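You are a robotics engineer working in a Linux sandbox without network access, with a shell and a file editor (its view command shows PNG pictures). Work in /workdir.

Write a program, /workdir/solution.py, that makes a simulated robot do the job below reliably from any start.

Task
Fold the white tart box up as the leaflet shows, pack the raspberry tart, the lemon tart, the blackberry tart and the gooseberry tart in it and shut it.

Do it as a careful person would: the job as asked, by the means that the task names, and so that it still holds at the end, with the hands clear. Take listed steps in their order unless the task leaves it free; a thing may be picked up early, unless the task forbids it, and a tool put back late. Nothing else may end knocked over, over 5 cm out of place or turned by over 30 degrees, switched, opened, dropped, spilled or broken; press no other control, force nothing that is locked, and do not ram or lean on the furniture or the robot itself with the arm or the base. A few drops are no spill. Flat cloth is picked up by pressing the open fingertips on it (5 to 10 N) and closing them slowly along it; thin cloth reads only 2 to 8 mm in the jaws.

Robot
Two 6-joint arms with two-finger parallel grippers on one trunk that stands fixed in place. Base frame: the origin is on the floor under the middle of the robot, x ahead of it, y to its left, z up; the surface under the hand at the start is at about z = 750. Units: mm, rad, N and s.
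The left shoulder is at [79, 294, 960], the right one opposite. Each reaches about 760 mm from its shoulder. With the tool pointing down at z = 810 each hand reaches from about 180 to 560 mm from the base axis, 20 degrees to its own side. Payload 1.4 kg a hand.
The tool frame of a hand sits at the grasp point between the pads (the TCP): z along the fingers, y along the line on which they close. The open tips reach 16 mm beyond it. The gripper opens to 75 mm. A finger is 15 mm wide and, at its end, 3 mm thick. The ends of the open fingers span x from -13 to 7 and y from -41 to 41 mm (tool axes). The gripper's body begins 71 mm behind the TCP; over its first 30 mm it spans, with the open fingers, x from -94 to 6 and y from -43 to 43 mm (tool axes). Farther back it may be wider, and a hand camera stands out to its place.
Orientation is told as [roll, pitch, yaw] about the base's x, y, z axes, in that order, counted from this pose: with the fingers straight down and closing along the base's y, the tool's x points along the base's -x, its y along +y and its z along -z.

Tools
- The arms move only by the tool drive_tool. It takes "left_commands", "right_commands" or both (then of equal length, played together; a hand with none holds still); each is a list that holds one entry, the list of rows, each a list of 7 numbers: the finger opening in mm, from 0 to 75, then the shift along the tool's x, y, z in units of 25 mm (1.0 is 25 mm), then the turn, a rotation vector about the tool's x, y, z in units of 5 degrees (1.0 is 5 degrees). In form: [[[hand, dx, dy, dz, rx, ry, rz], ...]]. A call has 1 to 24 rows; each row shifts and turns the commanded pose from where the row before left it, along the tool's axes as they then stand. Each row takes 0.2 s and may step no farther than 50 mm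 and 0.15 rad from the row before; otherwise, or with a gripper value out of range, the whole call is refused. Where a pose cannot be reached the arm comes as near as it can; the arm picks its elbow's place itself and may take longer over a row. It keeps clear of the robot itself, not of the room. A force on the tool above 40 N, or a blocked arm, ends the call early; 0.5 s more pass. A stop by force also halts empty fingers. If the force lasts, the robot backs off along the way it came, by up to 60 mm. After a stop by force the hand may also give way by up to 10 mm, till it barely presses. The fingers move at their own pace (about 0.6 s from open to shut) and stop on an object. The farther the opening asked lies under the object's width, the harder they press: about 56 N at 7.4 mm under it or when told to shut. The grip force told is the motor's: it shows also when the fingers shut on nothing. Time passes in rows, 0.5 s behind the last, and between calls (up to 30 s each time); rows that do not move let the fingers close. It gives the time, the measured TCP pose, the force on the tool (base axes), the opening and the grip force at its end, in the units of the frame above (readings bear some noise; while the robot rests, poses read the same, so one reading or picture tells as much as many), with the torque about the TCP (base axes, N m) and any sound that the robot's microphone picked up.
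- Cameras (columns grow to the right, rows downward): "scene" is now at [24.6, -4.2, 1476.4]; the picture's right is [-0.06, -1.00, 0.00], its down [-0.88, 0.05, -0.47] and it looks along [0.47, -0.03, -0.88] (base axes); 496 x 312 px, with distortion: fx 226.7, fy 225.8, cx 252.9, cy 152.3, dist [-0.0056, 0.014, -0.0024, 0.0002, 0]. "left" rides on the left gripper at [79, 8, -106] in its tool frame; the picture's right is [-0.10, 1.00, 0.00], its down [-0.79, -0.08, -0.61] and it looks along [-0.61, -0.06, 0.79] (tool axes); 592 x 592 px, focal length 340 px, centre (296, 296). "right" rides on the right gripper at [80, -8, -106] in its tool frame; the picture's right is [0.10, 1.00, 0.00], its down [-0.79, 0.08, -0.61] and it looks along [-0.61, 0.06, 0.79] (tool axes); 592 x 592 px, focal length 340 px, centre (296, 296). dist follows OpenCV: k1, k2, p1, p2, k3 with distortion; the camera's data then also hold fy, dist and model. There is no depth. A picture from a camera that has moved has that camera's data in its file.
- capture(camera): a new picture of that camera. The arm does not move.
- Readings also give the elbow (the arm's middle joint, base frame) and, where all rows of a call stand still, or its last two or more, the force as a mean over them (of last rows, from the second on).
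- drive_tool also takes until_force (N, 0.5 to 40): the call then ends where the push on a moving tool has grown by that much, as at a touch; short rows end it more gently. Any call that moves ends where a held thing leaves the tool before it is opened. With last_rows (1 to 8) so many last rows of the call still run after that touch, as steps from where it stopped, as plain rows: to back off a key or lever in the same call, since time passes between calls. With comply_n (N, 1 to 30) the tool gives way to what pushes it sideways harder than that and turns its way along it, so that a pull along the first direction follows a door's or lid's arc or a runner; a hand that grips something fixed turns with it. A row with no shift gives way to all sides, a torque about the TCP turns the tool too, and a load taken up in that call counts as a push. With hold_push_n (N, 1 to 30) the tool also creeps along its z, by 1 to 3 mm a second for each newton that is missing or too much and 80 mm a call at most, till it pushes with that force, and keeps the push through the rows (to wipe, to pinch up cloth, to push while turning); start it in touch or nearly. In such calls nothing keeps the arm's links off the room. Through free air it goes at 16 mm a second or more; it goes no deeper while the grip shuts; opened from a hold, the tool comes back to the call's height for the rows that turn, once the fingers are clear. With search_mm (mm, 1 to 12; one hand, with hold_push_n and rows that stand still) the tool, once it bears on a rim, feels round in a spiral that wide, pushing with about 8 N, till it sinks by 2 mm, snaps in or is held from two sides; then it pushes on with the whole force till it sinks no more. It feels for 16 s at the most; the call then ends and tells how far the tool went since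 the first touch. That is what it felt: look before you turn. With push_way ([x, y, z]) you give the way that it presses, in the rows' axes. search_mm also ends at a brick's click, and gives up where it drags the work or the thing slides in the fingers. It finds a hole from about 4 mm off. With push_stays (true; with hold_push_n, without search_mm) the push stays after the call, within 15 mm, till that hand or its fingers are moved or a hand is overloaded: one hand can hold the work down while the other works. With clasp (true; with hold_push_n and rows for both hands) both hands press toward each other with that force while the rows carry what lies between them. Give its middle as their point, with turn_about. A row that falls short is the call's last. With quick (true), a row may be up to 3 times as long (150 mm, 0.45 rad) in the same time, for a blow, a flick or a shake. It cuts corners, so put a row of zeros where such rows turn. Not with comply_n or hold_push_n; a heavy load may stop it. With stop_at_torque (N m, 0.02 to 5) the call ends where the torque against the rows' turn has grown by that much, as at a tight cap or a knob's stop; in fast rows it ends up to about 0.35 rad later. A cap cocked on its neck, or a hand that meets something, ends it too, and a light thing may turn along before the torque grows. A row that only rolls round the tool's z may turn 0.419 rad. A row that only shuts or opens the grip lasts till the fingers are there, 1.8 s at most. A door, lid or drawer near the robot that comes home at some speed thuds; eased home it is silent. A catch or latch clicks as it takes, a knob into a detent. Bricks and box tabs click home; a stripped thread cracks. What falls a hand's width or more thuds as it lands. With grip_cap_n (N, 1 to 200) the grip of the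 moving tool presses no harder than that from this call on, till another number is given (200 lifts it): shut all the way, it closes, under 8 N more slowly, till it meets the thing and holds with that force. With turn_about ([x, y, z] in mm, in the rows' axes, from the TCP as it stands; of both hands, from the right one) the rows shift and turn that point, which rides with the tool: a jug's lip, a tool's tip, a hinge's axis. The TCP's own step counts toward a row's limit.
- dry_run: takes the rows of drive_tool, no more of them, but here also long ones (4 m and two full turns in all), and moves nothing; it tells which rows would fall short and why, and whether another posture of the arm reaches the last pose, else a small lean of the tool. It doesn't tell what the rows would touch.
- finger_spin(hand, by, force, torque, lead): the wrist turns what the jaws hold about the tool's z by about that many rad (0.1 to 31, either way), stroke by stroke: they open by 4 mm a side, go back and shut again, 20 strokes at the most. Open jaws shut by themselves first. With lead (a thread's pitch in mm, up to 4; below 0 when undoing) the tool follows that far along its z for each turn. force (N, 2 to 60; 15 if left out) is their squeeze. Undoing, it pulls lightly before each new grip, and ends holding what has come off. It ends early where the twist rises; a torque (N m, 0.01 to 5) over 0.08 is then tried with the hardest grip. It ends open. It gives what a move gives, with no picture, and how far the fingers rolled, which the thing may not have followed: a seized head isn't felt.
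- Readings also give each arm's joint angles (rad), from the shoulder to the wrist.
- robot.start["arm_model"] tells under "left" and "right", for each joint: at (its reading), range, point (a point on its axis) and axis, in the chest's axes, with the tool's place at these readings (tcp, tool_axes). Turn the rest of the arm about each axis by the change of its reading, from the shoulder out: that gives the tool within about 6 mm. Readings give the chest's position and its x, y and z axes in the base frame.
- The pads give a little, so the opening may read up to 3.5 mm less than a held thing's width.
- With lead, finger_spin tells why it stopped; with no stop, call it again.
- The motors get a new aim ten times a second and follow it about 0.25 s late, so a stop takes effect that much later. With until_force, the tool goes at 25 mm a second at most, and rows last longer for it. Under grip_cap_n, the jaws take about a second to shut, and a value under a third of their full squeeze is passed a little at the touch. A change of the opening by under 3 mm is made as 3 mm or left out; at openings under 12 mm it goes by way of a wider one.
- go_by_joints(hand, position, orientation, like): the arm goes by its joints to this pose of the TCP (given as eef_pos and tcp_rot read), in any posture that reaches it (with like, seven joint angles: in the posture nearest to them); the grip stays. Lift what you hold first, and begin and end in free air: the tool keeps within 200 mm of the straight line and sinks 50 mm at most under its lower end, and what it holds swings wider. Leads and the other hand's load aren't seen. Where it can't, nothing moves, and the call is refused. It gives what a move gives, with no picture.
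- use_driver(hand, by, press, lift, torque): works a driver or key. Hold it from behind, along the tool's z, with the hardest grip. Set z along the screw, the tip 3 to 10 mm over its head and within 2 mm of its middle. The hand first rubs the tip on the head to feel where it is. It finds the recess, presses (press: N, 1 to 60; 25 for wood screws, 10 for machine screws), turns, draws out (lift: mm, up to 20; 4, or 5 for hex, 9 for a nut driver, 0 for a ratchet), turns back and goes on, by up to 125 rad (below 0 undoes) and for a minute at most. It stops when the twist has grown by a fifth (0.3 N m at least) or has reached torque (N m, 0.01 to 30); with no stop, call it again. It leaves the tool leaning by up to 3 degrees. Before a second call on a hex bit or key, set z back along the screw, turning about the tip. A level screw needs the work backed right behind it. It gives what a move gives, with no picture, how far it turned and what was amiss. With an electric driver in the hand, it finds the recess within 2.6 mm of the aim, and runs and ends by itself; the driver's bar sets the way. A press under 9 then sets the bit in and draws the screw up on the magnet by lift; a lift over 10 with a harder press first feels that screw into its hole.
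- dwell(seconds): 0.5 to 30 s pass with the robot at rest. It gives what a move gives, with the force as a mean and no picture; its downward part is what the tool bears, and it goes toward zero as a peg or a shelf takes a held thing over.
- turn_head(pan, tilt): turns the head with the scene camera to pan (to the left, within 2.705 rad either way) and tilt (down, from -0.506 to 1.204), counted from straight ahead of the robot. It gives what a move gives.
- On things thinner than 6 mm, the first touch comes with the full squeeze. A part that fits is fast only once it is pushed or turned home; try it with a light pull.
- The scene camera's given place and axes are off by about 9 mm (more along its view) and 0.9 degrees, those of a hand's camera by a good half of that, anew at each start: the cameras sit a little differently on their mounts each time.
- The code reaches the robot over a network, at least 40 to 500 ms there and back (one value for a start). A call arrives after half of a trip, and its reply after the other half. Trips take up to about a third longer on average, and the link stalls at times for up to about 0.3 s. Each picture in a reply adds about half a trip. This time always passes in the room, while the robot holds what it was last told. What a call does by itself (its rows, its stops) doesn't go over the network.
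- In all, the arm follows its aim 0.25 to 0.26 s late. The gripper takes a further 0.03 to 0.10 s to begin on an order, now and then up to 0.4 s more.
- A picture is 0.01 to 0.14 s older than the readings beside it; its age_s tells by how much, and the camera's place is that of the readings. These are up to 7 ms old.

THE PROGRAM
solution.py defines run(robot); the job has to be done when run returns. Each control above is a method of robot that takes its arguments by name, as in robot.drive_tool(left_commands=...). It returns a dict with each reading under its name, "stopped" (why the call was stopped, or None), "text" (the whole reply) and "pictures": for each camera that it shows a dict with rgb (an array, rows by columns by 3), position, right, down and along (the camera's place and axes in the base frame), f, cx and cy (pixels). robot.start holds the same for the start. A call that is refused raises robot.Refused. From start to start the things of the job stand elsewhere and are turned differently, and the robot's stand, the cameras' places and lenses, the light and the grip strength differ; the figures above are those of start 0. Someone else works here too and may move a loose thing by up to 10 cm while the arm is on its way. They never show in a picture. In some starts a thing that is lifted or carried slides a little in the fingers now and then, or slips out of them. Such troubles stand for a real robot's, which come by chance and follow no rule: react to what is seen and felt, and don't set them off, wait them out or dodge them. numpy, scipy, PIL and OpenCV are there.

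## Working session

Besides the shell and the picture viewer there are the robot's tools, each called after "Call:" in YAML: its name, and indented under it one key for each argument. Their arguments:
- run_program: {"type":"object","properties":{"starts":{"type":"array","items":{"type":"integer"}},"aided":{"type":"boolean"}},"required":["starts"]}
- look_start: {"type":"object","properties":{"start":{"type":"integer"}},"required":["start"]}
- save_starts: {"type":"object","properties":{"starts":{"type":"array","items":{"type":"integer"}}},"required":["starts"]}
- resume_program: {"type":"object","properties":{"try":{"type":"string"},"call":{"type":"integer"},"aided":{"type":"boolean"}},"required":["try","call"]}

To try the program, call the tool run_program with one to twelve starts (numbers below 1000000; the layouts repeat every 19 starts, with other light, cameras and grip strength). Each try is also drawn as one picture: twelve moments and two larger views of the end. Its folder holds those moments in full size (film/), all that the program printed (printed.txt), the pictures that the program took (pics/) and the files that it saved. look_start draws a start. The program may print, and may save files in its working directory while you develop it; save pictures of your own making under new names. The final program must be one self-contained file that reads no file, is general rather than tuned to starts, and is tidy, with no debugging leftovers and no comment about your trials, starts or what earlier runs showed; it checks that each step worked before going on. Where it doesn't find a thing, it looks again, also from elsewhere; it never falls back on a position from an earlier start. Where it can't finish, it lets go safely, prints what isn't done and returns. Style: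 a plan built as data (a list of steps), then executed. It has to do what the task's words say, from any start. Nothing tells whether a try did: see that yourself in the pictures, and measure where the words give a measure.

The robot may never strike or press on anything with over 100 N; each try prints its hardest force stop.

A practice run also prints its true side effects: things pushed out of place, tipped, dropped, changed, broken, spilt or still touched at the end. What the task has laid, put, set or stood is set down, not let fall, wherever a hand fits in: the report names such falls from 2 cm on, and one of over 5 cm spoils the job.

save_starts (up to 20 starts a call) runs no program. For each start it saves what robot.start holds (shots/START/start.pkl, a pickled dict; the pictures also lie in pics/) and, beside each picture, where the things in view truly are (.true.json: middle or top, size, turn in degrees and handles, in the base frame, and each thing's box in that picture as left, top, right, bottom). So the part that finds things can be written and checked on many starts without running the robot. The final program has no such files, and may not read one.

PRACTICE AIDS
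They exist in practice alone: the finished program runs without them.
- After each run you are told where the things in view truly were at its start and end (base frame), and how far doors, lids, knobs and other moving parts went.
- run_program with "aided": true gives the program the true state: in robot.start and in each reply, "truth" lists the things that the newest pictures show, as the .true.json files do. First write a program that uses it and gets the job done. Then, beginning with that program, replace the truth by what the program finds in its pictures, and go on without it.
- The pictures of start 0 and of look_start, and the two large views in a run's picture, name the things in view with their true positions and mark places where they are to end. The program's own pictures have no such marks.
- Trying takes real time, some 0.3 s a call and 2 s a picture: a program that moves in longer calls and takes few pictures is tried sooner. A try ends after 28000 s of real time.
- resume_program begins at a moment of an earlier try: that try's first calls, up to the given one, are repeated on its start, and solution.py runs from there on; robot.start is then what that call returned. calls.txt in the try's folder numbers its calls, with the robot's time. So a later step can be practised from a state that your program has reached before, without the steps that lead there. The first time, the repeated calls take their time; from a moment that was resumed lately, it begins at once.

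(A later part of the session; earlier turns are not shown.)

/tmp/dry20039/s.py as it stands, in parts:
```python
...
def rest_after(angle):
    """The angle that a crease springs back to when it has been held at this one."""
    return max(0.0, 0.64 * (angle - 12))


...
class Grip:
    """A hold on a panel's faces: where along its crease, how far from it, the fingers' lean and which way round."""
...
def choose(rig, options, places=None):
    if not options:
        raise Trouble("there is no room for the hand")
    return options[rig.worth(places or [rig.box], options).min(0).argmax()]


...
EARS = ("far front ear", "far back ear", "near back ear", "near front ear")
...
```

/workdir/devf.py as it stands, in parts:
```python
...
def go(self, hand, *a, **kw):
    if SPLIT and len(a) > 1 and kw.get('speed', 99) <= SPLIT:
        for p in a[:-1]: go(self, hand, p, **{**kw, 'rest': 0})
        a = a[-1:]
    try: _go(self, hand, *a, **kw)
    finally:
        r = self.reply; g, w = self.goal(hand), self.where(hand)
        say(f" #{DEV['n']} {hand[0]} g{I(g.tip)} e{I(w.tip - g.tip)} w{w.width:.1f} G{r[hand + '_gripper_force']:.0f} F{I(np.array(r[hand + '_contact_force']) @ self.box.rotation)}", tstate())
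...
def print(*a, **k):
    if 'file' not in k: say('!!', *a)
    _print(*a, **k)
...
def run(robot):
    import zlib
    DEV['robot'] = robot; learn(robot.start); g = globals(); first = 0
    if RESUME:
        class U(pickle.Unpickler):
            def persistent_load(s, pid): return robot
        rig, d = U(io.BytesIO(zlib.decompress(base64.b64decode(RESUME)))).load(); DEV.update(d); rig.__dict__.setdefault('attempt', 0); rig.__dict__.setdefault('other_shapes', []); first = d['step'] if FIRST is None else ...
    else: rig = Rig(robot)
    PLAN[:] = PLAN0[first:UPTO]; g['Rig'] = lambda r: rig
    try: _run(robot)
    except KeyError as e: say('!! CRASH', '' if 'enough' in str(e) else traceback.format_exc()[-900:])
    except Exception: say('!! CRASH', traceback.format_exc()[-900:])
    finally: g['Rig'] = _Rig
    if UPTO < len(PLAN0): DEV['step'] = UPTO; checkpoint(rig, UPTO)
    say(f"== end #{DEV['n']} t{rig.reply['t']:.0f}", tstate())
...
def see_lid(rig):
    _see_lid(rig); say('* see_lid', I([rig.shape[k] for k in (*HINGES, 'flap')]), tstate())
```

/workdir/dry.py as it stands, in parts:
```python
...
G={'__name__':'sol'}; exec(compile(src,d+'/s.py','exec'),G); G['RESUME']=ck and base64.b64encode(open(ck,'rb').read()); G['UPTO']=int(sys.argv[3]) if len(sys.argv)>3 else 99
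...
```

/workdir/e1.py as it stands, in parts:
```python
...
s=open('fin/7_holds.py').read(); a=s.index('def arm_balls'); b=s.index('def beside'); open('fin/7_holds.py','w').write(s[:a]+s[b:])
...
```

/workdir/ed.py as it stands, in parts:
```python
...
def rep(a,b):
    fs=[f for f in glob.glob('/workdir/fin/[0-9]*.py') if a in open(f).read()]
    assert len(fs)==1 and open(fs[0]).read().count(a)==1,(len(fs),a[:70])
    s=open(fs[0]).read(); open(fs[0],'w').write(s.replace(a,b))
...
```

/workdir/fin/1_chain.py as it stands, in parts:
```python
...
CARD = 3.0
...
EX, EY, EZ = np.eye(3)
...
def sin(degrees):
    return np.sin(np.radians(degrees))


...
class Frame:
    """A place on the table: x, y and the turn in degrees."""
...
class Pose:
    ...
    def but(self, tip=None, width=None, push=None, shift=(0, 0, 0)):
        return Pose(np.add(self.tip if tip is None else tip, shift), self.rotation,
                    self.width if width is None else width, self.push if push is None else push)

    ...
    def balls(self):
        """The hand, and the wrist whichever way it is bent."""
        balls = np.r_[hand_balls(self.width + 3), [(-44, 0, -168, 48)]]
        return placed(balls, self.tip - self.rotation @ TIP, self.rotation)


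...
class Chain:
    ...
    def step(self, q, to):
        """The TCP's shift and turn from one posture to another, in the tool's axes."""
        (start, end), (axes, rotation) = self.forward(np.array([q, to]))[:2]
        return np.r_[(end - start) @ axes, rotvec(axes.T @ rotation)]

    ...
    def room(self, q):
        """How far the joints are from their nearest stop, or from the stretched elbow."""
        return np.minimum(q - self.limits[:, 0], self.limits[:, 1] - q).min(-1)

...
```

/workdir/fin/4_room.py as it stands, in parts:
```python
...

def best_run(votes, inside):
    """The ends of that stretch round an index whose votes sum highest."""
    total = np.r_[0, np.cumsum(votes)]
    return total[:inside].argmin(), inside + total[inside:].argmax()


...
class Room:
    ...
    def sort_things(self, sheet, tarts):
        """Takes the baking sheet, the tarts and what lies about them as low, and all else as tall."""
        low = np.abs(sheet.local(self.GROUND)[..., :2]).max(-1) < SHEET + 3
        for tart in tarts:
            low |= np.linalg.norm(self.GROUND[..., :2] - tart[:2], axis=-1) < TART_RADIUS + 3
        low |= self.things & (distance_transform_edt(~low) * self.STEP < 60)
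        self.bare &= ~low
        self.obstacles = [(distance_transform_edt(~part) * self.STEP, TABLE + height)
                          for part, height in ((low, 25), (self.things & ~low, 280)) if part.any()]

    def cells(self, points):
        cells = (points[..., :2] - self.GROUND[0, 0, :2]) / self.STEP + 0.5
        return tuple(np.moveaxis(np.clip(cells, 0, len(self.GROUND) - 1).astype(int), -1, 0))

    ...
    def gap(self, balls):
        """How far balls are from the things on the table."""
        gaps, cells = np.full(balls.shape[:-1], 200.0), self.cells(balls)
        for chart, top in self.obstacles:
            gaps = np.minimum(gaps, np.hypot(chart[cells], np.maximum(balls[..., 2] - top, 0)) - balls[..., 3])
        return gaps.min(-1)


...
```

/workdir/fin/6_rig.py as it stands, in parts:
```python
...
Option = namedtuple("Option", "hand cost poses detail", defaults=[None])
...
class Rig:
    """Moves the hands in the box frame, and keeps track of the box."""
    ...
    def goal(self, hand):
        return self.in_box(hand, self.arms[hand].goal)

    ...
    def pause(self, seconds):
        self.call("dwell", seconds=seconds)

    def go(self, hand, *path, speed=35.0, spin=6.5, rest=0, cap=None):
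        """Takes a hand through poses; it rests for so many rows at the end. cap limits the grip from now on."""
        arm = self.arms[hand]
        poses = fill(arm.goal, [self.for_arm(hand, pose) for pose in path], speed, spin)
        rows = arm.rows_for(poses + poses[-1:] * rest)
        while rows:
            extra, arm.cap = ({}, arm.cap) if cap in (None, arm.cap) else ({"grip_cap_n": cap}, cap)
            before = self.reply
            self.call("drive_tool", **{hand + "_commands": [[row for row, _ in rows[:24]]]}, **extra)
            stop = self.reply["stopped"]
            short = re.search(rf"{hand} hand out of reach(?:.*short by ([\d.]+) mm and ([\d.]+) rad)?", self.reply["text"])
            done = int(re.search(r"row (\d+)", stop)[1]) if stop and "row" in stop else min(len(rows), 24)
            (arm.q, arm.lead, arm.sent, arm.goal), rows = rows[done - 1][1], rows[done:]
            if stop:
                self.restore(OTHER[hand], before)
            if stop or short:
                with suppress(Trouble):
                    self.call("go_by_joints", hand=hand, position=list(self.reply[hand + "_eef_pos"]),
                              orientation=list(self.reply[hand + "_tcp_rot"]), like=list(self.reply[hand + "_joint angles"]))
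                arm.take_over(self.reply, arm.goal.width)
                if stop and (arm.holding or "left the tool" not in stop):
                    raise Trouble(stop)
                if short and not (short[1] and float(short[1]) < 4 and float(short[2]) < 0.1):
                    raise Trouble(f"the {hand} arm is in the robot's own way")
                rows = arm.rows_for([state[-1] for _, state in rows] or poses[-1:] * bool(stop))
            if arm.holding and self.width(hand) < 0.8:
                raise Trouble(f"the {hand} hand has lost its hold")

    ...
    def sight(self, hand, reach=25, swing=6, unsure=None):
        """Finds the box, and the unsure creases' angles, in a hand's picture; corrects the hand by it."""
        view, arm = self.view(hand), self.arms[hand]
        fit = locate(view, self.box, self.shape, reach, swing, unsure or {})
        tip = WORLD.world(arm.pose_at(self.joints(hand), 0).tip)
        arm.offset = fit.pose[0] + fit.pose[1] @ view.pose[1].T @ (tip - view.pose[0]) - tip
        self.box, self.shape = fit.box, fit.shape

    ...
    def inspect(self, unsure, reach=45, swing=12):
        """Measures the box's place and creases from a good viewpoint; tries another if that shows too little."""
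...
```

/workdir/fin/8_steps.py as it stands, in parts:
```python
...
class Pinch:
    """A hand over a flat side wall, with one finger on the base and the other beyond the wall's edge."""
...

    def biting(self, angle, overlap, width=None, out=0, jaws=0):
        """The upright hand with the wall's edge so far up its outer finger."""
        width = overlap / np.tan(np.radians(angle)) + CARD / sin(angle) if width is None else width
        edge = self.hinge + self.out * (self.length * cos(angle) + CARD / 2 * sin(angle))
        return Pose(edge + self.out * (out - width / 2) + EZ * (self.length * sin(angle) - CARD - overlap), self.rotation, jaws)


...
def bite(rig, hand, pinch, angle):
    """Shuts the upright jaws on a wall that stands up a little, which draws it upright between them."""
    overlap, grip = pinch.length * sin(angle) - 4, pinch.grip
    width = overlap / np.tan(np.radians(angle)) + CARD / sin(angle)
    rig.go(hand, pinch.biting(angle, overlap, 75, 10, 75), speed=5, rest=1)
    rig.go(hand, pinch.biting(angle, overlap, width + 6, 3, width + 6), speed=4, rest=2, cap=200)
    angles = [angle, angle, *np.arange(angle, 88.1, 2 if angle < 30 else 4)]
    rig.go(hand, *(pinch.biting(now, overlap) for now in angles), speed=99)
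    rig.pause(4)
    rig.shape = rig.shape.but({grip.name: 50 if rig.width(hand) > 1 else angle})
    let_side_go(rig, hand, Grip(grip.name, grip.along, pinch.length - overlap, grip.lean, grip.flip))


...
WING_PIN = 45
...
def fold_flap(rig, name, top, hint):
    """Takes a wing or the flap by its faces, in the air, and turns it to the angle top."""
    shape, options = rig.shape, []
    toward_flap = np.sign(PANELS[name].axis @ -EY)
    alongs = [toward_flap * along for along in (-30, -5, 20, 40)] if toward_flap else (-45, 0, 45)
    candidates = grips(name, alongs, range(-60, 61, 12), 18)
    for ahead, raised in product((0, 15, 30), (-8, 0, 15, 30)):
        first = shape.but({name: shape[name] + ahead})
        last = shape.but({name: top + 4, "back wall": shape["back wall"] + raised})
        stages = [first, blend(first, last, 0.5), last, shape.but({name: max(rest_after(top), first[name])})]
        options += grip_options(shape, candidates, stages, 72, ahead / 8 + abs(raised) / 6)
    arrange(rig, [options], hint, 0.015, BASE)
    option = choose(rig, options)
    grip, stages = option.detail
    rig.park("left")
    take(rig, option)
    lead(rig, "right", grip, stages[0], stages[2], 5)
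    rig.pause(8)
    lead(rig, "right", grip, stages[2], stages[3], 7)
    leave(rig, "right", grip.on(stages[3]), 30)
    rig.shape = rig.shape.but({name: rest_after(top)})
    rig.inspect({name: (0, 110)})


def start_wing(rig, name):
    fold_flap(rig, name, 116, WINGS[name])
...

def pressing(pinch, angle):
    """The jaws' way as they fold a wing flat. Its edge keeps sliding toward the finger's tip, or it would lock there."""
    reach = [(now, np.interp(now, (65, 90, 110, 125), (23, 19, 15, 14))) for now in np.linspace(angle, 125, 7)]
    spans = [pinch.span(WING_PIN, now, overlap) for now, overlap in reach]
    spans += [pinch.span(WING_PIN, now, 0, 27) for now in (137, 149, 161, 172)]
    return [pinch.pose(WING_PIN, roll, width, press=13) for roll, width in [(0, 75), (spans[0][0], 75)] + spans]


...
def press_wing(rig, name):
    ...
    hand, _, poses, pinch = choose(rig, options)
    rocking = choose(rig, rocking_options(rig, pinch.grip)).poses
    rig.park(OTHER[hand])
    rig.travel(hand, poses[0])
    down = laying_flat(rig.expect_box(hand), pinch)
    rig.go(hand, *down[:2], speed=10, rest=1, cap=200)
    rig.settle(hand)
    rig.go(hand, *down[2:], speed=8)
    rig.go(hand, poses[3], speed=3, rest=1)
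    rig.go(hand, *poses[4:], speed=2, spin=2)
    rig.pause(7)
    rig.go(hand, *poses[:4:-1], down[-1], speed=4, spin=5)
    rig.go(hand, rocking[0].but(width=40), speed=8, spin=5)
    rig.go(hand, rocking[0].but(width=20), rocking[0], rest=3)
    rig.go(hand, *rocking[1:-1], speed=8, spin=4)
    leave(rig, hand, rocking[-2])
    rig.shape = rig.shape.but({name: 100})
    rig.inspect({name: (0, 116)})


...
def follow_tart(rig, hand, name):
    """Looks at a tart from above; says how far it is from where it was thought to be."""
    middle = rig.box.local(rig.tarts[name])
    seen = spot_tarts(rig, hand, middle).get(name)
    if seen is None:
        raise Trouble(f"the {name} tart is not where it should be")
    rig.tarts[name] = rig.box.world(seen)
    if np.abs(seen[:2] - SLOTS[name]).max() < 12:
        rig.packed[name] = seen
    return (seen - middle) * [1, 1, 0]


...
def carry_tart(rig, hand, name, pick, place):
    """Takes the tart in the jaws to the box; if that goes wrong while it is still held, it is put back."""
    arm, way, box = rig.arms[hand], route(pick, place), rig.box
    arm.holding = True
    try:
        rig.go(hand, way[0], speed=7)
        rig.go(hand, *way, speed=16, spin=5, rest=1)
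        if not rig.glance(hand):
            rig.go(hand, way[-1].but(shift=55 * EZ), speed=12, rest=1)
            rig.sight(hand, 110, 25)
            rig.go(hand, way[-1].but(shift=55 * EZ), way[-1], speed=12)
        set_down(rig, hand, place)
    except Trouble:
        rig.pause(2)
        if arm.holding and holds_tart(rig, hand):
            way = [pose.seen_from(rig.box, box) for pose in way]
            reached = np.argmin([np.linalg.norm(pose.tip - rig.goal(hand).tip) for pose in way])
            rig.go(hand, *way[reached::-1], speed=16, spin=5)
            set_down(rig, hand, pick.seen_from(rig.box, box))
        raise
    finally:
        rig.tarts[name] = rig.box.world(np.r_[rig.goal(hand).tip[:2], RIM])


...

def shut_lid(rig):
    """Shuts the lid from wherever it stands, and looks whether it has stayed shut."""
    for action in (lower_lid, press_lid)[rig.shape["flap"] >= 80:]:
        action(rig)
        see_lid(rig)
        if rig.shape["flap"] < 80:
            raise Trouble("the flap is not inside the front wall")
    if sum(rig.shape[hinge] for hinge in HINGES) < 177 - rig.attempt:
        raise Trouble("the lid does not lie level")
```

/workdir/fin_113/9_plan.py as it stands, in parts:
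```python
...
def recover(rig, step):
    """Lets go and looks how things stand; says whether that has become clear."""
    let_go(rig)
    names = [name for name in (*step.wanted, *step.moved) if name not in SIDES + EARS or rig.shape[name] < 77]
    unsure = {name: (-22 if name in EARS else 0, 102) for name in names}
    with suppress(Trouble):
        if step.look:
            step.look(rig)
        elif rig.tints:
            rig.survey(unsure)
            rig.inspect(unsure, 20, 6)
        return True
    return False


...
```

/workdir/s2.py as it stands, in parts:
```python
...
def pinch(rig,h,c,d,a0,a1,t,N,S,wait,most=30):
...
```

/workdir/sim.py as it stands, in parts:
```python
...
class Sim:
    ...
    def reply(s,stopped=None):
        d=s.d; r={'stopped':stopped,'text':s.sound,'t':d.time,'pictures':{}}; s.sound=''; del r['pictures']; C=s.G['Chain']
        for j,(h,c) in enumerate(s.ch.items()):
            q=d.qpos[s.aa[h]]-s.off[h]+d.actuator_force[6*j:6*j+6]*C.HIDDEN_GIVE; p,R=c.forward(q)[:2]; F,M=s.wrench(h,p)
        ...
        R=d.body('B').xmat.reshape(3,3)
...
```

```bash
cd /workdir && cat t_room.py; cat ld.py | head -70; cat dry.py | head -80
```

```text
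from ld import *
ims=[]
for a in sys.argv[1:]:
    run,n=a.split(':')
    o=[o for o in recs(run) if o['control']=='view' and o['camera']=='scene' and o['n']>=int(n)][0]
    v=view_of(o); f=locate(v,Frame(*o['box']),Shape(o['angles']),*[r['args'] for r in recs(run) if r['control']=='locate' and r['n']==o['n']][0]); room=Room(v,f.box,f.shape)
    sh=o['T'].get('small') or truth_of(int(run.split('/')[1])%19)['small baking sheet']; c=np.array(sh['centre'],float); t0=time.time(); sf=room.find_sheet(v,Frame(c[0]+50,c[1]-40,0)); room.sort_things(sf,[]); s=sf.origin; print(round((sf.values[2]-sh['yaw']+45)%90-45),round(time.time()-t0,1),end=' ')
    pts=plan_grid((430,-50),480,2,TABLE); cols,rows=np.moveaxis(v.project(pts).astype(np.float32),-1,0)
    im=cv2.remap(v.rgb,cols,rows,cv2.INTER_LINEAR)[...,::-1].copy(); cells=room.cells(pts)
    for (ch,top),col in zip(room.obstacles,((255,0,0),(0,0,255))):
        m=(ch[cells]==0).astype(np.uint8); cv2.drawContours(im,cv2.findContours(m,cv2.RETR_LIST,cv2.CHAIN_APPROX_NONE)[0],-1,col,1)
    ims.append(im[::-1,::-1].copy()); print(a,o['n'],(s-c)[:2].round())
mont(ims,3)
import glob,pickle,json,time,sys
for f in sorted(glob.glob('/workdir/fin/[0-9]*.py')): exec(compile(open(f).read(),f,'exec'))
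np.set_printoptions(linewidth=200,suppress=True,precision=1)
def start_of(s): return pickle.load(open(f'/workdir/shots/{s}/start.pkl','rb'))
def truth_of(s): return {t['name']:t for cam in ('right','left','scene') for t in json.load(open(f'/workdir/shots/{s}/pics/000_{cam}.true.json'))['things']}
def mont(t,n,f='/workdir/v/a.png'):
    t=t+[t[0]*0]*(-len(t)%n); cv2.imwrite(f,np.vstack([np.hstack(t[i:i+n]) for i in range(0,len(t),n)]))
def rig_of(run,step):
    import zlib,io,builtins
    g=globals(); g['_CLS']={k:v for k,v in g.items() if isinstance(v,type)}; builtins.DEVG=g
    class U(pickle.Unpickler):
        def persistent_load(s,pid): return None
    return U(io.BytesIO(zlib.decompress(open(sorted(glob.glob('/workdir/runs/'+run.replace('/','_start')+('' if '/' in run else '*')+f'/ck_{step:02d}_*.pkl'))[-1],'rb').read()))).load()[0]
def recs(run):
    f=open(sorted(glob.glob('/workdir/runs/'+run.replace('/','_start')+('' if '/' in run else '*')+'/rec.pkl'))[-1],'rb')
    while True:
        try: yield pickle.load(f)
        except EOFError: break
def view_of(o):
    rgb=cv2.imdecode(o['png'],1); e,a=o['pose']
    v=View(dict(f=o['focal'],cx=o['centre'][0],cy=o['centre'][1],rgb=rgb,position=e,right=a[:,0],down=a[:,1],along=a[:,2]))
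    un=lambda b:np.unpackbits(b)[:rgb.shape[0]*rgb.shape[1]].reshape(rgb.shape[:2])>0
    v.hidden=un(o['hidden']); v.backed=un(o['backed']); v.back=lambda f:None; v.grade(None,o['usual']); del v.back
    return v
"""dry.py RUN STEP [upto]: plays the plan from a checkpoint on an ideal robot with ideal sight (planner check)"""
import sys,os,glob,pickle,base64,time,numpy as np,types
from scipy.spatial.transform import Rotation as R
run,step=sys.argv[1],int(sys.argv[2]); ck=None if run[0]=='L' else sorted(glob.glob('/workdir/runs/'+run.replace('/','_start')+('' if '/' in run else '*')+f'/ck_{step:02d}_*.pkl'))[-1]
src='\n\n'.join(open(f).read() for f in sorted(glob.glob('/workdir/fin/[0-9]*.py')))+'\n\n'+open('/workdir/devf.py').read()
d=f'/tmp/dry{os.getpid()}'; os.makedirs(d); os.chdir(d); open('s.py','w').write(src)
G={'__name__':'sol'}; exec(compile(src,d+'/s.py','exec'),G); G['RESUME']=ck and base64.b64encode(open(ck,'rb').read()); G['UPTO']=int(sys.argv[3]) if len(sys.argv)>3 else 99
G['checkpoint']=lambda *a:None; G['dump']=lambda o:None; G['tstate']=lambda:''; G['_print']=lambda *a,**k:print(*a,**k) if 'file' in k else None
import re
def bad(l):
    if l.startswith('=='): S['step']=l.split()[1]; return False
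    m=re.search(r'comfort(-?\d+) cost(-?\d+)',l); g=re.search(r'gap(-?\d+)',l); w=re.search(r'worth\[(.*)\] space(-?\d+)',l)
    b=l[0]=='!' or l[0]==' ' or (m and (int(m[1])<7 or int(m[2])>11)) or (g and int(g[1])<31) or (w and (min(map(int,w[1].split(',')))<5 or int(w[2])<8))
    if b: print(S['step'],re.sub(r' [zx]\[.*?\]| hint\(.*?\)','',l.strip())[:110])
    return False
S={}; Rig=G['_Rig']
def call(rig,control,**k):
    S['rig']=rig; r=rig.reply=dict(rig.reply); r['text']=''; r['stopped']=None; G['DEV']['n']+=1; r['t']+=0.8+k.get('seconds',0)
    rig.clicks=2
    for h in G['HANDS']:
        for row in k.get(h+'_commands',[[]])[0]:
            assert np.linalg.norm(row[1:4])*25<=50 and np.linalg.norm(row[4:])*np.radians(5)<=.15,row
            r['t']+=.2; r[h+'_width']=max(row[0],45 if rig.arms[h].cap==2.5 else 2.5 if rig.arms[h].cap>30 else 65); r[h+'_gripper_force']=53
_go=G['_go']
def go(rig,h,*a,**k):
    _go(rig,h,*a,**k); arm=rig.arms[h]; r=rig.reply; q=np.array(r[h+'_joint angles']); q[G['Chain'].JOINTS]=arm.q
    p,m=arm.chain.forward(arm.q)[:2]; r[h+'_joint angles']=q; r[h+'_eef_pos']=p; r[h+'_tcp_rot']=R.from_matrix(m@G['DOWN']).as_euler('xyz')
    o=rig.arms[G['OTHER'][h]]; b=arm.balls(arm.q,arm.goal.width); g=G['gap_between'](b,o.balls(o.q,o.goal.width)); room=np.degrees(arm.chain.room(arm.q)); bg=G['body_gap'](b[:-7]); rg=rig.room.gap(b)
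    if g<25 or room<1.5 or bg<28 or (rg<5 and G['DEV']['step'] not in range(14,19)): G['say'](f"! tight {h} arms{g:.0f} joints{room:.1f} body{bg:.0f} things{rg:.0f} at{G['I'](rig.goal(h).tip)}")
G['_go']=go; Rig.call=call
Rig.sight=lambda *a,**k:None
def survey(rig,*a,**k): rig.park(*G['HANDS'])
Rig.survey=survey
G['find_tarts']=lambda rig,v:None
G['see_lid']=lambda rig:rig.inspect({})
G['spot_tarts']=lambda rig,h,near:{k:rig.box.local(p) for k,p in rig.all_tarts().items()}
G['FIRST']=int(os.environ['F']) if 'F' in os.environ else None
start={}
if not ck:
    import json
    n=run[1:]; start=pickle.load(open(f'/workdir/shots/{n}/start.pkl','rb')); T={t['name']:t for cam in ('right','left','scene') for t in json.load(open(f'/workdir/shots/{n}/pics/000_{cam}.true.json'))['things']}
    def setup(rig):
        b=T['white tart box']; rig.box=G['Frame'](*b['centre'][:2],b['yaw']%360-180); G['dump']=lambda o:None
        for h in G['HANDS']: rig.view(h)
        v=rig.view('scene'); room=rig.room=G['Room'](v,rig.box,rig.shape); sh=T['small baking sheet']; rig.sheet=G['Frame'](*sh['centre'][:2],sh['yaw'])
        room.things|=np.abs(G['Frame'](*sh['centre'][:2],sh['yaw']).local(room.GROUND)[...,:2]).max(-1)<88; room.bare&=~room.things; room.sort_things(rig.sheet,[])
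        rig.tarts={k:np.array(T[k+' tart']['centre'],float) for k in G['FILLINGS'] if k+' tart' in T}; rig.park(*G['HANDS'])
    G['PLAN0'][:2]=[G['Step']('setup',setup),G['Step']('nothing',lambda r:None)]
t=time.time(); G['run'](types.SimpleNamespace(start=start)); 
print(''.join(l[:int(os.environ.get('W',150))].rstrip()+'\n' for l in open('log.txt') if not l.startswith(' #') and (not os.environ.get('Q') or bad(l))),'cpu',round(time.time()-t)); os.system(f'rm -r {d}')
```

```bash
cd /workdir && ./N 114/18 131 136 | ./C; echo; ./N 114/8 127 132 | ./C; echo; for r in 114/4 114/6 114/8 114/18 110/9; do grep -B6 -A1 -E '^ #[0-9]+ dwell' runs/${r/\//_start}/log.txt | awk '/^ #/' | awk '{n=substr($1,2)+0; if(n<150) print}' | grep -B3 dwell | grep -E 'w(2|3|4|5)[0-9]\.|w[0-9]\.' | sed -E 's/ B\[.*\]//' | cut -c1-90 | head -12; echo; done
```

```text
= #131 hand r25 share0.93 len212 moved[-2,2,-1] err[4,-1,-1] cam[0,0,0] FS=96/88
#132 r g[-103,0,4] e[-3,-3,0] w74 G0 F[-1,-1,8] B[374,-215,-9] FBe-9 FFe-15 NS27
#133 r g[-109,0,4] e[5,-1,-1] w47 G1 F[0,-3,5] B[376,-216,-9] NS28
!#134 stopped in row 1 (right hand): the force on the tool passed its limit at 44 N (the readings are from after the
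#135 r g[-88,-4,22] e[0,0,0] w2 G20 F[1,3,7] B[375,-216,-9] NS82
!! stand the other side up: stopped in row 1 (right hand): the force on the tool passed its limit at 44 N (the readings are from after the s
#136 r g[-88,-4,22] e[-2,-2,-1] w60 G0 F[1,2,0] B[389,-220,-9] FFe-7 NS43

= #127 hand r25 share1.00 len232 moved[-6,3,0] err[-6,-2,0] cam[0,0,1] FS=95/88
#128 r g[-103,0,4] e[0,-3,0] w74 G0 F[-2,0,14] B[386,-229,-9] FBe-20 FFe-19 NS28
#129 r g[-109,0,4] e[8,-1,0] w48 G4 F[5,0,6] B[387,-229,-9] NS29
!#130 stopped in row 2 (right hand): the force on the tool passed its limit at 51 N (the readings are from after the
#131 r g[-84,-4,23] e[0,0,0] w2 G59 F[-3,-2,2] B[386,-229,-9] NS83
!! stand the other side up: stopped in row 2 (right hand): the force on the tool passed its limit at 51 N (the readings are from after the s
#132 r g[-84,-4,23] e[0,0,0] w59 G0 F[1,0,1] B[405,-235,-11] NS44

 #70 r g[112,0,4] e[-1,2,-1] w50.4 G0 F[-6,-2,2] FS16
 #72 r g[89,0,39] e[-5,0,1] w2.0 G58 F[7,5,5] FS88
 #81 r g[87,0,30] e[0,1,5] w2.2 G58 F[-3,-1,8] FS90
 #82 r g[89,-5,30] e[0,1,5] w2.2 G59 F[-8,-1,4] FS90
 #83 r g[62,0,16] e[5,1,9] w4.0 G57 F[1,2,13] FBe-11 FFe-11 FS144
 #131 r g[-112,0,4] e[-1,2,-1] w50.6 G0 F[4,3,-2] FBe-21 FFe-20 FS89 NS13
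 #133 r g[-89,0,40] e[3,0,1] w2.0 G58 F[-3,-4,3] FBe-21 FFe-20 FS89 NS86
 #141 r g[-87,20,30] e[3,5,3] w2.0 G58 F[-3,-1,2] FBe-21 FFe-20 FS89 NS88
 #142 r g[-87,20,30] e[4,5,3] w2.0 G58 F[-3,-2,2] FBe-21 FFe-20 FS89 NS88
 #143 r g[-62,20,16] e[4,5,2] w3.1 G58 F[0,1,14] FBe-21 FFe-20 FS89 NBe-9 NFe-9 NS143

 #67 r g[111,0,4] e[0,2,0] w49.9 G0 F[-9,-4,1] FS23
 #69 r g[88,0,35] e[-2,0,0] w2.3 G56 F[7,5,5] FS89
 #78 r g[87,0,30] e[3,0,2] w2.0 G50 F[-5,-3,1] FS91
 #79 r g[87,0,30] e[4,-1,2] w2.0 G50 F[-6,-3,4] FS91
 #80 r g[62,0,16] e[5,1,5] w4.3 G56 F[1,2,12] FBe-11 FFe-11 FS144
 #119 r g[-111,0,4] e[4,3,0] w50.3 G0 F[4,3,-2] FBe-19 FFe-19 FS88 NS23
 #121 r g[-89,0,36] e[7,-1,4] w2.0 G56 F[-2,0,8] FBe-19 FFe-18 FS88 NS87
 #130 r g[-86,0,30] e[6,4,3] w2.0 G56 F[-2,-2,13] FBe-19 FFe-18 FS88 NS89
 #131 r g[-69,101,30] e[9,1,3] w2.0 G56 F[-3,-6,11] FBe-19 FFe-18 FS88 NS87
 #132 r g[-62,0,16] e[7,11,6] w3.5 G56 F[1,1,14] FBe-19 FFe-18 FS88 NBe-9 NFe-9 NS143

 #70 r g[111,0,4] e[-1,2,0] w49.7 G0 F[-6,0,2] FS20
 #72 r g[88,0,35] e[-3,0,1] w1.9 G59 F[5,2,4] FS89
 #82 r g[86,0,30] e[3,2,0] w1.9 G59 F[6,0,2] FS90
 #83 r g[78,-209,30] e[-1,1,0] w1.9 G59 F[-6,2,1] FS89
 #84 r g[62,0,16] e[4,0,6] w3.8 G58 F[0,2,15] FBe-12 FFe-12 FS145
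 #142 r g[-87,0,30] e[4,1,-1] w2.2 G59 F[-3,-1,2] FBe-20 FFe-19 FS88 NS88
 #143 r g[-89,75,30] e[2,1,-1] w2.2 G58 F[-3,-3,1] FBe-20 FFe-19 FS88 NS88
 #144 r g[-62,0,16] e[4,2,0] w3.0 G59 F[-2,-1,15] FBe-20 FFe-19 FS88 NBe-10 NFe-10 NS144

 #68 r g[112,0,4] e[-1,1,1] w49.6 G0 F[-4,-1,2] FS15
 #70 r g[89,0,40] e[-4,5,1] w2.0 G59 F[3,-1,2] FS88
 #79 r g[87,0,30] e[0,-4,2] w2.0 G59 F[5,3,0] FS90
 #80 r g[88,-2,30] e[0,-4,2] w2.0 G59 F[-2,-1,-1] FS90
 #81 r g[62,0,16] e[-1,-5,4] w3.8 G60 F[-6,1,21] FBe-12 FFe-12 FS145
 #146 r g[-86,0,30] e[3,4,2] w2.0 G59 F[0,2,3]z754 BW-2 FBe-9 FFe-4 FS88 NS88
 #147 r g[-83,63,30] e[-1,5,2] w2.0 G58 F[-3,-2,4] FBe-9 FFe5 FS88 NS90
 #148 r g[-62,0,16] e[0,4,4] w2.9 G59 F[-6,1,13] FBe-9 FFe5 FS88 NBe-11 NFe-11 NS145
```

```bash
cd /workdir && ./N 114/8 374 449 | ./C | cut -c1-120 | grep -vE 'choose' | awk 'NR<=24 || /^(!|\?|=|\*)/'; for r in 114/4 114/6 114/18 110/9; do awk '/^== 1[01] /{p=1} /^== 12/{p=0} p' runs/${r/\//_start}/log.txt | grep -B2 dwell | grep -E '^ #' | grep -v dwell | sed -E 's/ B\[.*//' ; done
```

```text
= #374 hand r45 share0.99 len1148 moved[7,0,-1] err[0,-4,0] cam[0,0,0] NW=92/91
== 11 press the far wing in #374 t1145 B[417,-104,-11] BW34 FWg67 LID-3 NW91
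* best_place [417,-108,-11]->[417,-108,-11] hint(400, -110, -10) worth[20,20] space130
#375 r g[74,-218,141] e[-1,-2,2] w75 G0 F[-5,0,-1]
= #376 hand r25 share0.93 len828 moved[-8,1,2] err[-8,-3,2] cam[0,0,3]
#377 r g[74,-217,93] e[0,-2,2] w75 G0 F[0,-1,2]
#378 r g[74,-217,93] e[1,0,2] w75 G0 F[-6,-1,-1]
#379 r g[74,-240,3] e[-2,0,3] w75 G0 F[0,1,5] B[414,-117,-11]z798 BW32
#380 r g[74,-240,3] e[-2,1,3] w74 G0 F[1,2,23] B[414,-118,-11]z800
!#381 stopped in row 24 (right hand): the force on the tool passed its limit at 40 N (the readings are from after th
#382 r g[57,-240,25] e[0,0,0] w43 G1 F[0,0,4] B[416,-117,-12]z800 FWg109
!! press the far wing in: stopped in row 24 (right hand): the force on the tool passed its limit at 40 N (the readings a
#383 r g[57,-240,25] e[5,0,4] w60 G0 F[-3,3,8] B[430,-106,-22]z799 FWg70
#384 r g[29,-239,85] e[-1,0,-2] w60 G0 F[1,0,-3] B[430,-106,-22]z798 BW31
! travel share right 0.68
#386 r g[-129,-318,180] e[-1,-2,0] w75 G0 F[-3,1,-2]
? #387 locate failed r140
* best_place [409,-107,-9]->[409,-107,-9] hint(400, -110, -10) worth[20,19] space132
#388 r g[74,-218,141] e[-2,0,-4] w75 G0 F[-6,0,-1]
? #389 locate failed r25
!! press the far wing in: the box is not where it should be
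#390 r g[72,-218,137] e[1,-1,-4] w75 G0 F[0,0,0]
#391 r g[72,-218,207] e[0,-2,-7] w75 G0 F[0,1,-2]
#392 r g[-129,-318,180] e[-2,0,0] w75 G0 F[3,-1,1]
= #393 scene r140 share0.70 len980 moved[19,-8,-11] err[-3,-9,2] cam[0,0,0] BW=-2/31 LID=-8/-1 FWg=69/70
= #395 hand r20 share0.94 len664 moved[4,16,-2] err[1,7,0] cam[0,-1,2] BW=0/31 LID=0/-1 FWg=73/70
* best_place [431,-99,-22]->[431,-99,-22] hint(400, -110, -10) worth[20,20] space49
= #398 hand r25 share0.99 len320 moved[-7,3,2] err[-6,10,2] cam[0,0,2] BW=0/31
!#403 stopped in row 19 (right hand): the force on the tool passed its limit at 48 N (the readings are from after th
!! press the far wing in: stopped in row 19 (right hand): the force on the tool passed its limit at 48 N (the readings a
= #408 scene r140 share0.85 len1432 moved[9,-4,-11] err[-7,-1,0] cam[0,0,0] BW=29/31 LID=2/-2 FWg=75/70
= #410 hand r20 share0.99 len1852 moved[8,-3,0] err[0,-3,0] cam[0,0,-1] BW=27/31 LID=3/-2 FWg=73/70
* best_place [440,-103,-31]->[440,-103,-31] hint(400, -110, -10) worth[18,14] space54 3s
= #412 hand r25 share0.92 len764 moved[-7,3,2] err[-6,-1,1] cam[0,0,3]
!#416 stopped in row 20 (right hand): the force on the tool passed its limit at 46 N (the readings are from after th
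!! press the far wing in: stopped in row 20 (right hand): the force on the tool passed its limit at 46 N (the readings a
= #421 scene r140 share0.90 len1596 moved[1,-6,-10] err[-6,-3,-1] cam[0,0,0] BW=29/31 LID=4/-2 FWg=75/70
= #423 hand r20 share0.99 len1840 moved[7,-2,0] err[1,-4,-1] cam[0,0,0] BW=27/31 LID=3/-2 FWg=74/70
* best_place [442,-108,-40]->[400,-110,-2] hint(400, -110, -10) worth[19,20] space115
= #425 hand r25 share0.97 len296 moved[-2,-1,1] err[-1,-5,0] cam[0,0,2]
= #432 hand r45 share0.91 len640 moved[12,-3,1] err[4,-9,2] cam[0,0,5] FW=83/90
= #434 hand r25 share0.94 len204 moved[-5,6,-1] err[-2,-4,1] cam[0,0,0] FW=83/90
= #449 hand r45 share0.99 len1180 moved[4,6,-1] err[0,1,0] cam[0,0,0] FWg=97/92
== 12 fold the flap in #449 t1374
* best_place [410,-102,-3]->[410,-102,-3] hint(410, -130, 0) worth[19] space117
 #336 r g[-74,-240,3] e[-1,1,-1] w74.7 G0 F[-6,2,25]
 #338 r g[-46,-240,5] e[-9,2,1] w19.1 G2 F[2,1,16]
 #352 r g[74,-240,3] e[0,0,-1] w74.7 G0 F[3,1,21]
 #354 r g[46,-240,5] e[5,0,0] w20.0 G0 F[-1,2,21]
 #350 r g[-74,-240,3] e[0,2,1] w74.9 G0 F[-3,-1,20]
 #352 r g[-46,-240,5] e[-6,2,3] w18.3 G3 F[3,2,16]
 #367 r g[-74,-240,3] e[-3,-1,2] w74.1 G0 F[-4,5,25]
 #369 r g[-46,-240,5] e[-7,0,3] w19.9 G2 F[3,2,19]
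 #384 r g[-74,-240,3] e[0,1,1] w74.5 G0 F[-4,0,22]
 #386 r g[-46,-240,5] e[-5,1,3] w19.5 G0 F[2,1,16]
 #402 r g[74,-240,3] e[-2,-2,2] w74.9 G0 F[5,3,20]
 #404 r g[46,-240,5] e[3,0,2] w19.9 G0 F[-1,0,15]
 #378 r g[-74,-240,3] e[-5,1,2] w74.5 G0 F[-5,3,28]
 #380 r g[-46,-240,5] e[-11,2,4] w20.0 G17 F[3,2,24]
 #396 r g[74,-240,3] e[0,1,1] w74.8 G0 F[1,-1,23]
 #398 r g[46,-240,5] e[5,2,2] w19.4 G0 F[-1,-2,21]
```

```bash
cd /workdir && ./N 114/8 462 490 | ./C | cut -c1-130; ./N 114/6 501 560 | ./C | cut -c1-130 | grep -E '^(!|\?|=|\*)'; grep -n "def locate" -A32 fin/3_vision.py
```

```text
= #462 scene r140 share0.91 len1680 moved[-2,-3,1] err[-2,-3,1] cam[0,0,1] FL=114/54
* find_tarts r[-8,-9] l[-5,-7] b[-9,-9] g[-8,-7] sheet[412,278]
* best_place [416,-107,-3]->[416,-107,-3] hint(410, -130, 0) worth[14,15,16,19,20,17,17,20] space102
== 14 pack the raspberry tart #462 t1415 B[418,-104,-4] BW31 FL54 FWg92 LID-2 NW91
= #463 scene r140 share0.91 len1684 moved[0,0,0] err[-2,-3,1] cam[0,0,1] FL=114/54
* find_tarts r[-8,-9] l[-5,-7] b[-9,-9] g[-8,-7] sheet[412,278]
#464 r g[-89,-153,191] e[-2,-3,-1] w74 G0 F[2,0,-1]
= #465 hand r45 share1.00 len1264 moved[0,2,-1] err[-2,-1,0] cam[0,0,1] FL=114/54
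* best_route left comfort4 cost6 at[36,-37,11]
#466 r g[-165,-306,180] e[0,-1,-1] w74 G0 F[-1,1,-1]
#467 l g[-31,408,93] e[-6,-1,-2] w75 G0 F[0,0,2]
* spot_tarts r[-39,417]/[-29,416,13] l[-116,387]/[-110,386,13] b[-12,340]/[1,335,13] g[-88,310]/[-80,305,13]
#469 l g[-37,416,61] e[-1,0,-1] w75 G0 F[0,-1,2]
* spot_tarts r[-35,419]/[-29,416,13] l[-112,391]/[-110,386,13] b[-5,340]/[1,335,13] g[-83,314]/[-80,305,13]
#471 l g[-33,418,35] e[-1,-1,0] w75 G0 F[0,-2,3]
#472 l g[-33,418,11] e[-1,0,0] w75 G0 F[0,0,2]
#473 l g[-33,418,11] e[-2,-1,-1] w65 G0 F[-1,0,3]
#474 l g[-33,418,11] e[0,0,-1] w43 G5 F[2,-1,3]
#475 l g[-33,418,45] e[1,-1,0] w43 G4 F[0,1,-4]
#477 l g[36,-37,78] e[0,-1,1] w43 G5 F[-8,10,-1]
? #478 locate failed r15
#478 l g[36,-37,78] e[0,-1,1] w43 G5 F[-8,10,-1]
#479 dwell
#481 l g[-33,418,45] e[-2,1,-1] w43 G4 F[1,0,-3]
#482 l g[-33,418,41] e[-4,0,-2] w43 G4 F[-4,-1,1]
#483 l g[-33,418,41] e[2,0,0] w43 G4 F[-4,-1,0]
#484 l g[-33,418,19] e[0,-1,0] w43 G4 F[-1,1,2]
#485 l g[-33,418,11] e[1,-1,0] w43 G4 F[0,1,4]
#486 l g[-33,418,11] e[1,0,1] w62 G0 F[0,-1,0]
#487 l g[-33,418,93] e[3,0,0] w62 G0 F[1,0,-3]
!! pack the raspberry tart: the left hand cannot reach far enough
!! CRASH
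== end #487 t1478
== 17 pack the gooseberry tart #501 t1344 B[358,-131,6]z756 BW34 FL53 FWg92 LID-2 NW90
= #504 scene r140 share0.88 len1544 moved[3,5,1] err[-1,-5,1] cam[0,0,0] FS=98/92 FW=83/90 FWg=99/92
* find_tarts r[-9,10] l[-5,-2] b[-7,-3] g[-10,2] sheet[458,72]
= #506 hand r45 share1.00 len1464 moved[1,5,-1] err[-1,0,0] cam[0,0,3] FS=98/92 FW=81/90 FWg=99/92
* best_route left comfort21 cost2 at[-33,34,12]
* spot_tarts g[144,135]/[149,129,13]
* spot_tarts g[145,136]/[149,129,13]
? #519 locate failed r15
= #521 hand r110 share0.86 len288 moved[-4,-9,0] err[-4,-9,0] cam[0,0,4] FW=83/90 FWg=99/92
* spot_tarts r[23,-42]/[37,-45,12] l[-43,-35]/[-30,-43,12] b[19,28]/[31,22,12] g[-48,30]/[-34,23,12]
!! pack the gooseberry tart: the gooseberry tart is not in its place
= #533 scene r140 share0.87 len1424 moved[-10,7,0] err[-5,-2,2] cam[0,0,0] FWg=99/92
= #535 hand r20 share1.00 len1428 moved[3,8,-2] err[-3,7,0] cam[0,-1,0] FS=98/92 FW=83/90
= #537 scene r140 share0.89 len1464 moved[-2,-9,2] err[-4,-2,2] cam[0,0,0] FS=99/92 FWg=98/92
* find_tarts r[1,9] l[4,-1] b[1,-3] g[-5,3] sheet[462,71]
= #539 hand r45 share1.00 len1516 moved[1,9,-2] err[-3,7,0] cam[0,0,0] FS=98/92 FW=82/90
* best_route right comfort53 cost1 at[-38,34,12]
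* spot_tarts r[33,-46]/[37,-45,12] l[-34,-46]/[-30,-43,12] b[25,20]/[31,22,12] g[-38,20]/[-34,23,12]
* spot_tarts r[33,-48]/[37,-45,12] l[-36,-41]/[-30,-43,12] b[26,19]/[31,22,12] g[-37,20]/[-34,23,12]
= #550 hand r15 share0.88 len536 moved[-3,-11,1] err[-6,-4,1] cam[0,1,0] FW=82/90
* spot_tarts r[35,-37]/[36,-45,12] l[-33,-30]/[-30,-43,12] b[29,30]/[31,22,12] g[-37,31]/[-37,24,12]
== 18 see that all four are in #556 t1463
= #558 hand r45 share0.93 len928 moved[5,-1,0] err[-1,-5,1] cam[0,0,2] FS=98/92 FW=83/90
* choose right comfort49 cost0 at[-3,0,142]
* spot_tarts r[31,-38]/[36,-45,12] l[-34,-35]/[-30,-43,12] b[27,29]/[31,22,12] g[-40,32]/[-37,24,12]
== 19 shut the lid #560 t1469
* best_place [348,-137,5]->[350,-155,8] hint(410, -130, 0) worth[15,17,17,20] space-5
* choose right comfort30 cost0 near side al0 lean0 f-1
267:def locate(view, box, shape, reach, swing, unsure):
268-    """Fits the card in a picture; unsure gives the range of angles for creases that may be anywhere."""
269-    if 4 < shape["back wall"] < 75:
270-        unsure = {"back wall": (shape["back wall"] - 15, shape["back wall"] + 12)} | unsure
271-    loose = {name: 2.5 for name, panel in PANELS.items() if panel.parent and (shape[name] or shape[panel.parent])}
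272-    loose |= {"lid": 5.0} if "back wall" in unsure else {}
273-    loose |= dict.fromkeys(unsure, 8.0)
274-    skip = {kin for name in unsure for kin in family(name)}
275-    rough = max((align(view, box, shape, reach, swing, left_out) for left_out in [(), skip][:1 + bool(skip)]),
276-                key=Fit.support)
277-
278-    def attempt(guess, start):
279-        fit = Fit(view, box, guess, [reach, reach, swing], loose)
280-        fit.box, fit.pose = start.box, start.pose
281-        return fit.refine(7, 5, 3, 2, 2)
282-
283-    def merit(fit):
284-        return fit.support() - 3 * sum(min(abs(fit.shape[name] - shape[name]), 30) for name in unsure)
285-
286-    best = attempt(shape, rough)
287-    for name, (low, high) in unsure.items():
288-        angles = rough.likely(best.shape, name, np.arange(low, high + 1, 4.0))
289-        guesses = [best.shape.but({name: angle}) for angle in angles if abs(angle - best.shape[name]) > 3]
290-        best = max([best] + [attempt(guess, rough) for guess in guesses], key=merit)
291-        if best.share < 0.85 and len(family(name)) > 1:
292-            guesses = [best.shape.but({name: angle}) for angle in np.arange(low, high + 1, 6.0)]
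293-            best = max([best] + [attempt(guess, align(view, box, guess, reach, swing)) for guess in guesses], key=merit)
294-    tones = view.tone[view.bright_part(best.box, best.shape, best.pose) & ~view.hidden & ~view.dark]
295-    as_expected = not unsure and reach <= 25 and best.box.distance(box) < 8
296-    least_share, least_length = (0.5, 60) if as_expected else (0.7, min(60 + 2 * reach, 160))
297-    if best.share < least_share or best.length < least_length or (tones > 0.45).sum() < 0.55 * len(tones):
298-        raise Trouble("the box is not where it should be")
299-    return best
```

```bash
cd /workdir && cp -r fin fin_114 && sed -n 1,22p fin/1_chain.py && python3 - <<'E'
from ed import *
rep('''def best_run(votes, inside):''','''def large(mask, cells):
    """Those patches of a mask that have at least so many cells."""
    patches = label(mask)[0]
    return mask & (np.bincount(patches.ravel())[patches] >= cells)


def best_run(votes, inside):''')
rep('''for part, height in ((low, 25), (self.things & ~low, 280)) if part.any()]''','''for part, height in ((low, 25), (large(self.things & ~low, 120), 280)) if part.any()]''')
rep('''    overlap, grip = pinch.length * sin(angle) - 4, pinch.grip
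    width = overlap / np.tan(np.radians(angle)) + CARD / sin(angle)
''','''    overlap, grip = min(pinch.length * sin(angle) - 4, 14), pinch.grip
    width = pinch.biting(angle, overlap).width
''')
rep('''    rig.go(hand, pinch.biting(angle, overlap, 75, 10, 75), speed=5, rest=1)
    rig.go(hand, pinch.biting(angle, overlap, width + 6, 3, width + 6), speed=4, rest=2, cap=200)
    angles = [angle, angle, *np.arange(angle, 88.1, 2 if angle < 30 else 4)]
    rig.go(hand, *(pinch.biting(now, overlap) for now in angles), speed=99)
''','''    rig.go(hand, pinch.biting(angle, overlap, 75, 10), speed=5, rest=1)
    rig.go(hand, pinch.biting(angle, overlap, width + 6, 3), speed=4, rest=2, cap=200)
    path = [pinch.biting(now, overlap) for now in (angle, angle, *np.arange(angle, 88.1, 2))]
    rig.go(hand, *(pose.but(width=(pose.width - 12) * (pose.width > 24)) for pose in path), speed=99)
''')
rep('''def biting(self, angle, overlap, width=None, out=0, jaws=0):''','''def biting(self, angle, overlap, width=None, out=0):''')
rep('''EZ * (self.length * sin(angle) - CARD - overlap), self.rotation, jaws)''','''EZ * (self.length * sin(angle) - CARD - overlap), self.rotation, width)''')
rep('''def pressing(pinch, angle):''','''def pressing(pinch, angle, press=9):''')
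rep('''    return [pinch.pose(WING_PIN, roll, width, press=13) for roll, width in [(0, 75), (spans[0][0], 75)] + spans]''',
'''    return [pinch.pose(WING_PIN, roll, width, press=press + np.interp(width, (25, 35), (4, 0)))
            for roll, width in [(0, 75), (spans[0][0], 75)] + spans]''')
rep('''    rig.go(hand, poses[3], speed=3, rest=1)
    rig.go(hand, *poses[4:], speed=2, spin=2)
    rig.pause(7)
    rig.go(hand, *poses[:4:-1], down[-1], speed=4, spin=5)
''','''    with suppress(Trouble):
        rig.go(hand, poses[3], speed=3, rest=1)
        lacking = (16, 12, 20)[rig.attempt % 3] - rig.reply[hand + "_contact_force"][2]
        path = pressing(pinch, min(rig.shape[name], 90) - 4, 9 + np.clip(lacking / 2, -3, 3))
        rig.go(hand, *path, speed=2, spin=2)
        rig.pause(7)
        rig.go(hand, *path[:1:-1], speed=4, spin=5)
    rig.go(hand, down[-1], speed=4, spin=5)
''')
rep('''    rig.inspect({name: (0, 110)})


def start_wing''','''    rig.inspect({name: (0, max(rest_after(top), shape[name]) + 14)})


def start_wing''')
rep('''    unsure = {name: (-22 if name in EARS else 0, 102) for name in names}''','''    unsure = {name: (-22 if name in EARS else 0, step.wanted.get(name, 74) + 28) for name in names}''')
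rep('''    for action in (lower_lid, press_lid)[rig.shape["flap"] >= 80:]:
        action(rig)
        see_lid(rig)
        if rig.shape["flap"] < 80:
''','''    for action in (lower_lid, press_lid)[is_tucked(rig.shape):]:
        action(rig)
        see_lid(rig)
        if not is_tucked(rig.shape):
''')
rep('''def shut_lid(rig):''','''def is_tucked(shape):
    return shape["flap"] >= 80 and shape["back wall"] + shape["lid"] > 150


def shut_lid(rig):''')
rep('''            rig.go(hand, way[-1].but(shift=55 * EZ), speed=12, rest=1)
            rig.sight(hand, 110, 25)
            rig.go(hand, way[-1].but(shift=55 * EZ), way[-1], speed=12)
''','''            lookout = choose(rig, [Option(hand, -rise / 3, [pose.but(shift=rise * EZ)])
                                   for pose in way[:-4:-1] for rise in (20, 55)]).poses[0]
            rig.go(hand, lookout, speed=12, rest=1)
            rig.sight(hand, 110, 25)
            rig.go(hand, lookout, way[-1], speed=12)
''')
rep('''SLOTS[name]).max() < 12:''','''SLOTS[name]).max() < 16:''')
E
grep -n "scipy.ndimage" fin/1_chain.py; python3 - <<'E'
import re
p='/workdir/fin/1_chain.py'; s=open(p).read(); s=re.sub(r'(from scipy.ndimage import [^\n]*)',r'\1, label',s); open(p,'w').write(s)
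p='/workdir/devf.py'; s=open(p).read(); s=s.replace("rig.__dict__.setdefault('attempt', 0);","rig.sheet = Frame(*rig.sheet[:2], 0) if isinstance(rig.sheet, np.ndarray) else rig.sheet;"); open(p,'w').write(s)
E
python3 dry.py 114/6 19; python3 - <<'E'
from ld import *
p=Pinch(Grip('far wing',0,27,0,1)); print([ (round(q.width),round(-q.push[2],1)) for q in pressing(p,62)])
E
```

```text
"""Folds the tart box as its leaflet shows, packs the four tarts in it and shuts the lid. Units: mm, N, s."""
import re
from collections import namedtuple
from contextlib import suppress
from copy import copy
from itertools import product

import cv2
import numpy as np
from scipy.ndimage import binary_dilation, binary_opening, distance_transform_edt, map_coordinates
from scipy.optimize import least_squares, linear_sum_assignment
from scipy.spatial.transform import Rotation

HANDS = ("left", "right")
OTHER = {"left": "right", "right": "left"}
TABLE = 750.0
CARD = 3.0
DOWN = np.diag([-1.0, 1.0, -1.0])
TIP = np.array([1.0, 0.0, 16.0])
CAMERA = np.array([79.0, 0.0, -122.0])
EX, EY, EZ = np.eye(3)

10:from scipy.ndimage import binary_dilation, binary_opening, distance_transform_edt, map_coordinates
== 19 shut the lid #560 t1469
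* best_place [348,-137,5]->[350,-155,8] hint(410, -130, 0) worth[15,17,17,20] space-5
* choose right comfort30 cost0 near side al0 lean0 f-1
* choose left comfort51 cost3 z[26,0,-97] x[-97,0,-26] at[0,61,100]
* choose right comfort16 cost5 z[64,45,-62] x[-54,84,5] at[-20,2,102]
* choose left comfort20 cost3 z[0,-84,-54] x[0,54,-84] at[0,96,34]
* choose right comfort74 cost0 z[0,42,-91] x[0,91,42] at[0,-97,38]
! travel share right 0.2
* choose right comfort58 cost0 z[0,0,-100] x[-100,0,0] at[0,58,51]
!! The box is folded, packed and shut.
== end #601 t1594
 cpu 4
[(75, np.float64(9.0)), (75, np.float64(9.0)), (71, np.float64(9.0)), (66, np.float64(9.0)), (62, np.float64(9.0)), (56, np.float64(9.0)), (51, np.float64(9.0)), (45, np.float64(9.0)), (38, np.float64(9.0)), (31, np.float64(10.5)), (26, np.float64(12.6)), (21, np.float64(13.0)), (19, np.float64(13.0))]
```

```bash
cd /workdir && cat > t_tr.py <<'E'
import sys,re
src=open('dry.py').read().replace("t=time.time(); G['run']","""
_cl=Rig.clearance; _tr=Rig.travel; LOG=[]
def cl(self,hand,postures,width):
    s=_cl(self,hand,postures,width); other,balls=self.arms[G['OTHER'][hand]],self.arms[hand].balls(postures,width)
    local=np.concatenate([self.box.local(balls[...,:3]),balls[...,3:]],-1)
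    LOG.append((s,self.shape.gap(local),self.room.gap(balls),G['gap_between'](balls,other.balls(other.q,other.goal.width)),G['body_gap'](balls[:,:-7]),postures)); return s
def tr(self,hand,pose,least=0.15):
    LOG.clear()
    try: _tr(self,hand,pose,least)
    finally:
        b=max(LOG,key=lambda x:x[0])
        if b[0]<0.5:
            print(hand,round(b[0],2),len(LOG),'to',pose.tip.round())
            for k,v in zip(('card','room','other','body'),b[1:]): print(k,np.minimum(v,99).round().astype(int))
            print(np.degrees(b[5][[0,-1]]).round())
Rig.clearance=cl; Rig.travel=tr
t=time.time(); G['run']""")
exec(src)
E
python3 t_tr.py 114/6 19 | head -12; Q=1 python3 t_tr.py 114/18 9 10
```

```text
right 0.2 6 to [ -32. -308.  103.]
card [63 75 81 85 78 71 64 57 50 43 37 31 25 21 16 10  3 -1  5 12 20 27 31 31]
room [99 99 99 99 99 99 99 99 99 99 99 99 99 99 99 99 99 99 99 99 99 99 99 99]
other [99 99 99 99 99 99 99 99 99 99 99 99 99 99 99 99 99 99 99 99 99 99 99 99]
body [98 99 99 99 99 99 99 99 99 99 99 99 99 99 99 99 99 99 99 99 99 99 99 99]
[[-25.  -6. 118.  68.  91. -25.]
 [-55.  57.  81.  80.  30. -17.]]
== 19 shut the lid #560 t1469
* best_place [348,-137,5]->[350,-155,8] hint(410, -130, 0) worth[15,17,17,20] space-5
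* choose right comfort30 cost0 near side al0 lean0 f-1
* choose left comfort51 cost3 z[26,0,-97] x[-97,0,-26] at[0,61,100]
* choose right comfort16 cost5 z[64,45,-62] x[-54,84,5] at[-20,2,102]
9 ! travel share right 0.59
9 !! The box is folded, packed and shut.
 cpu 4
```

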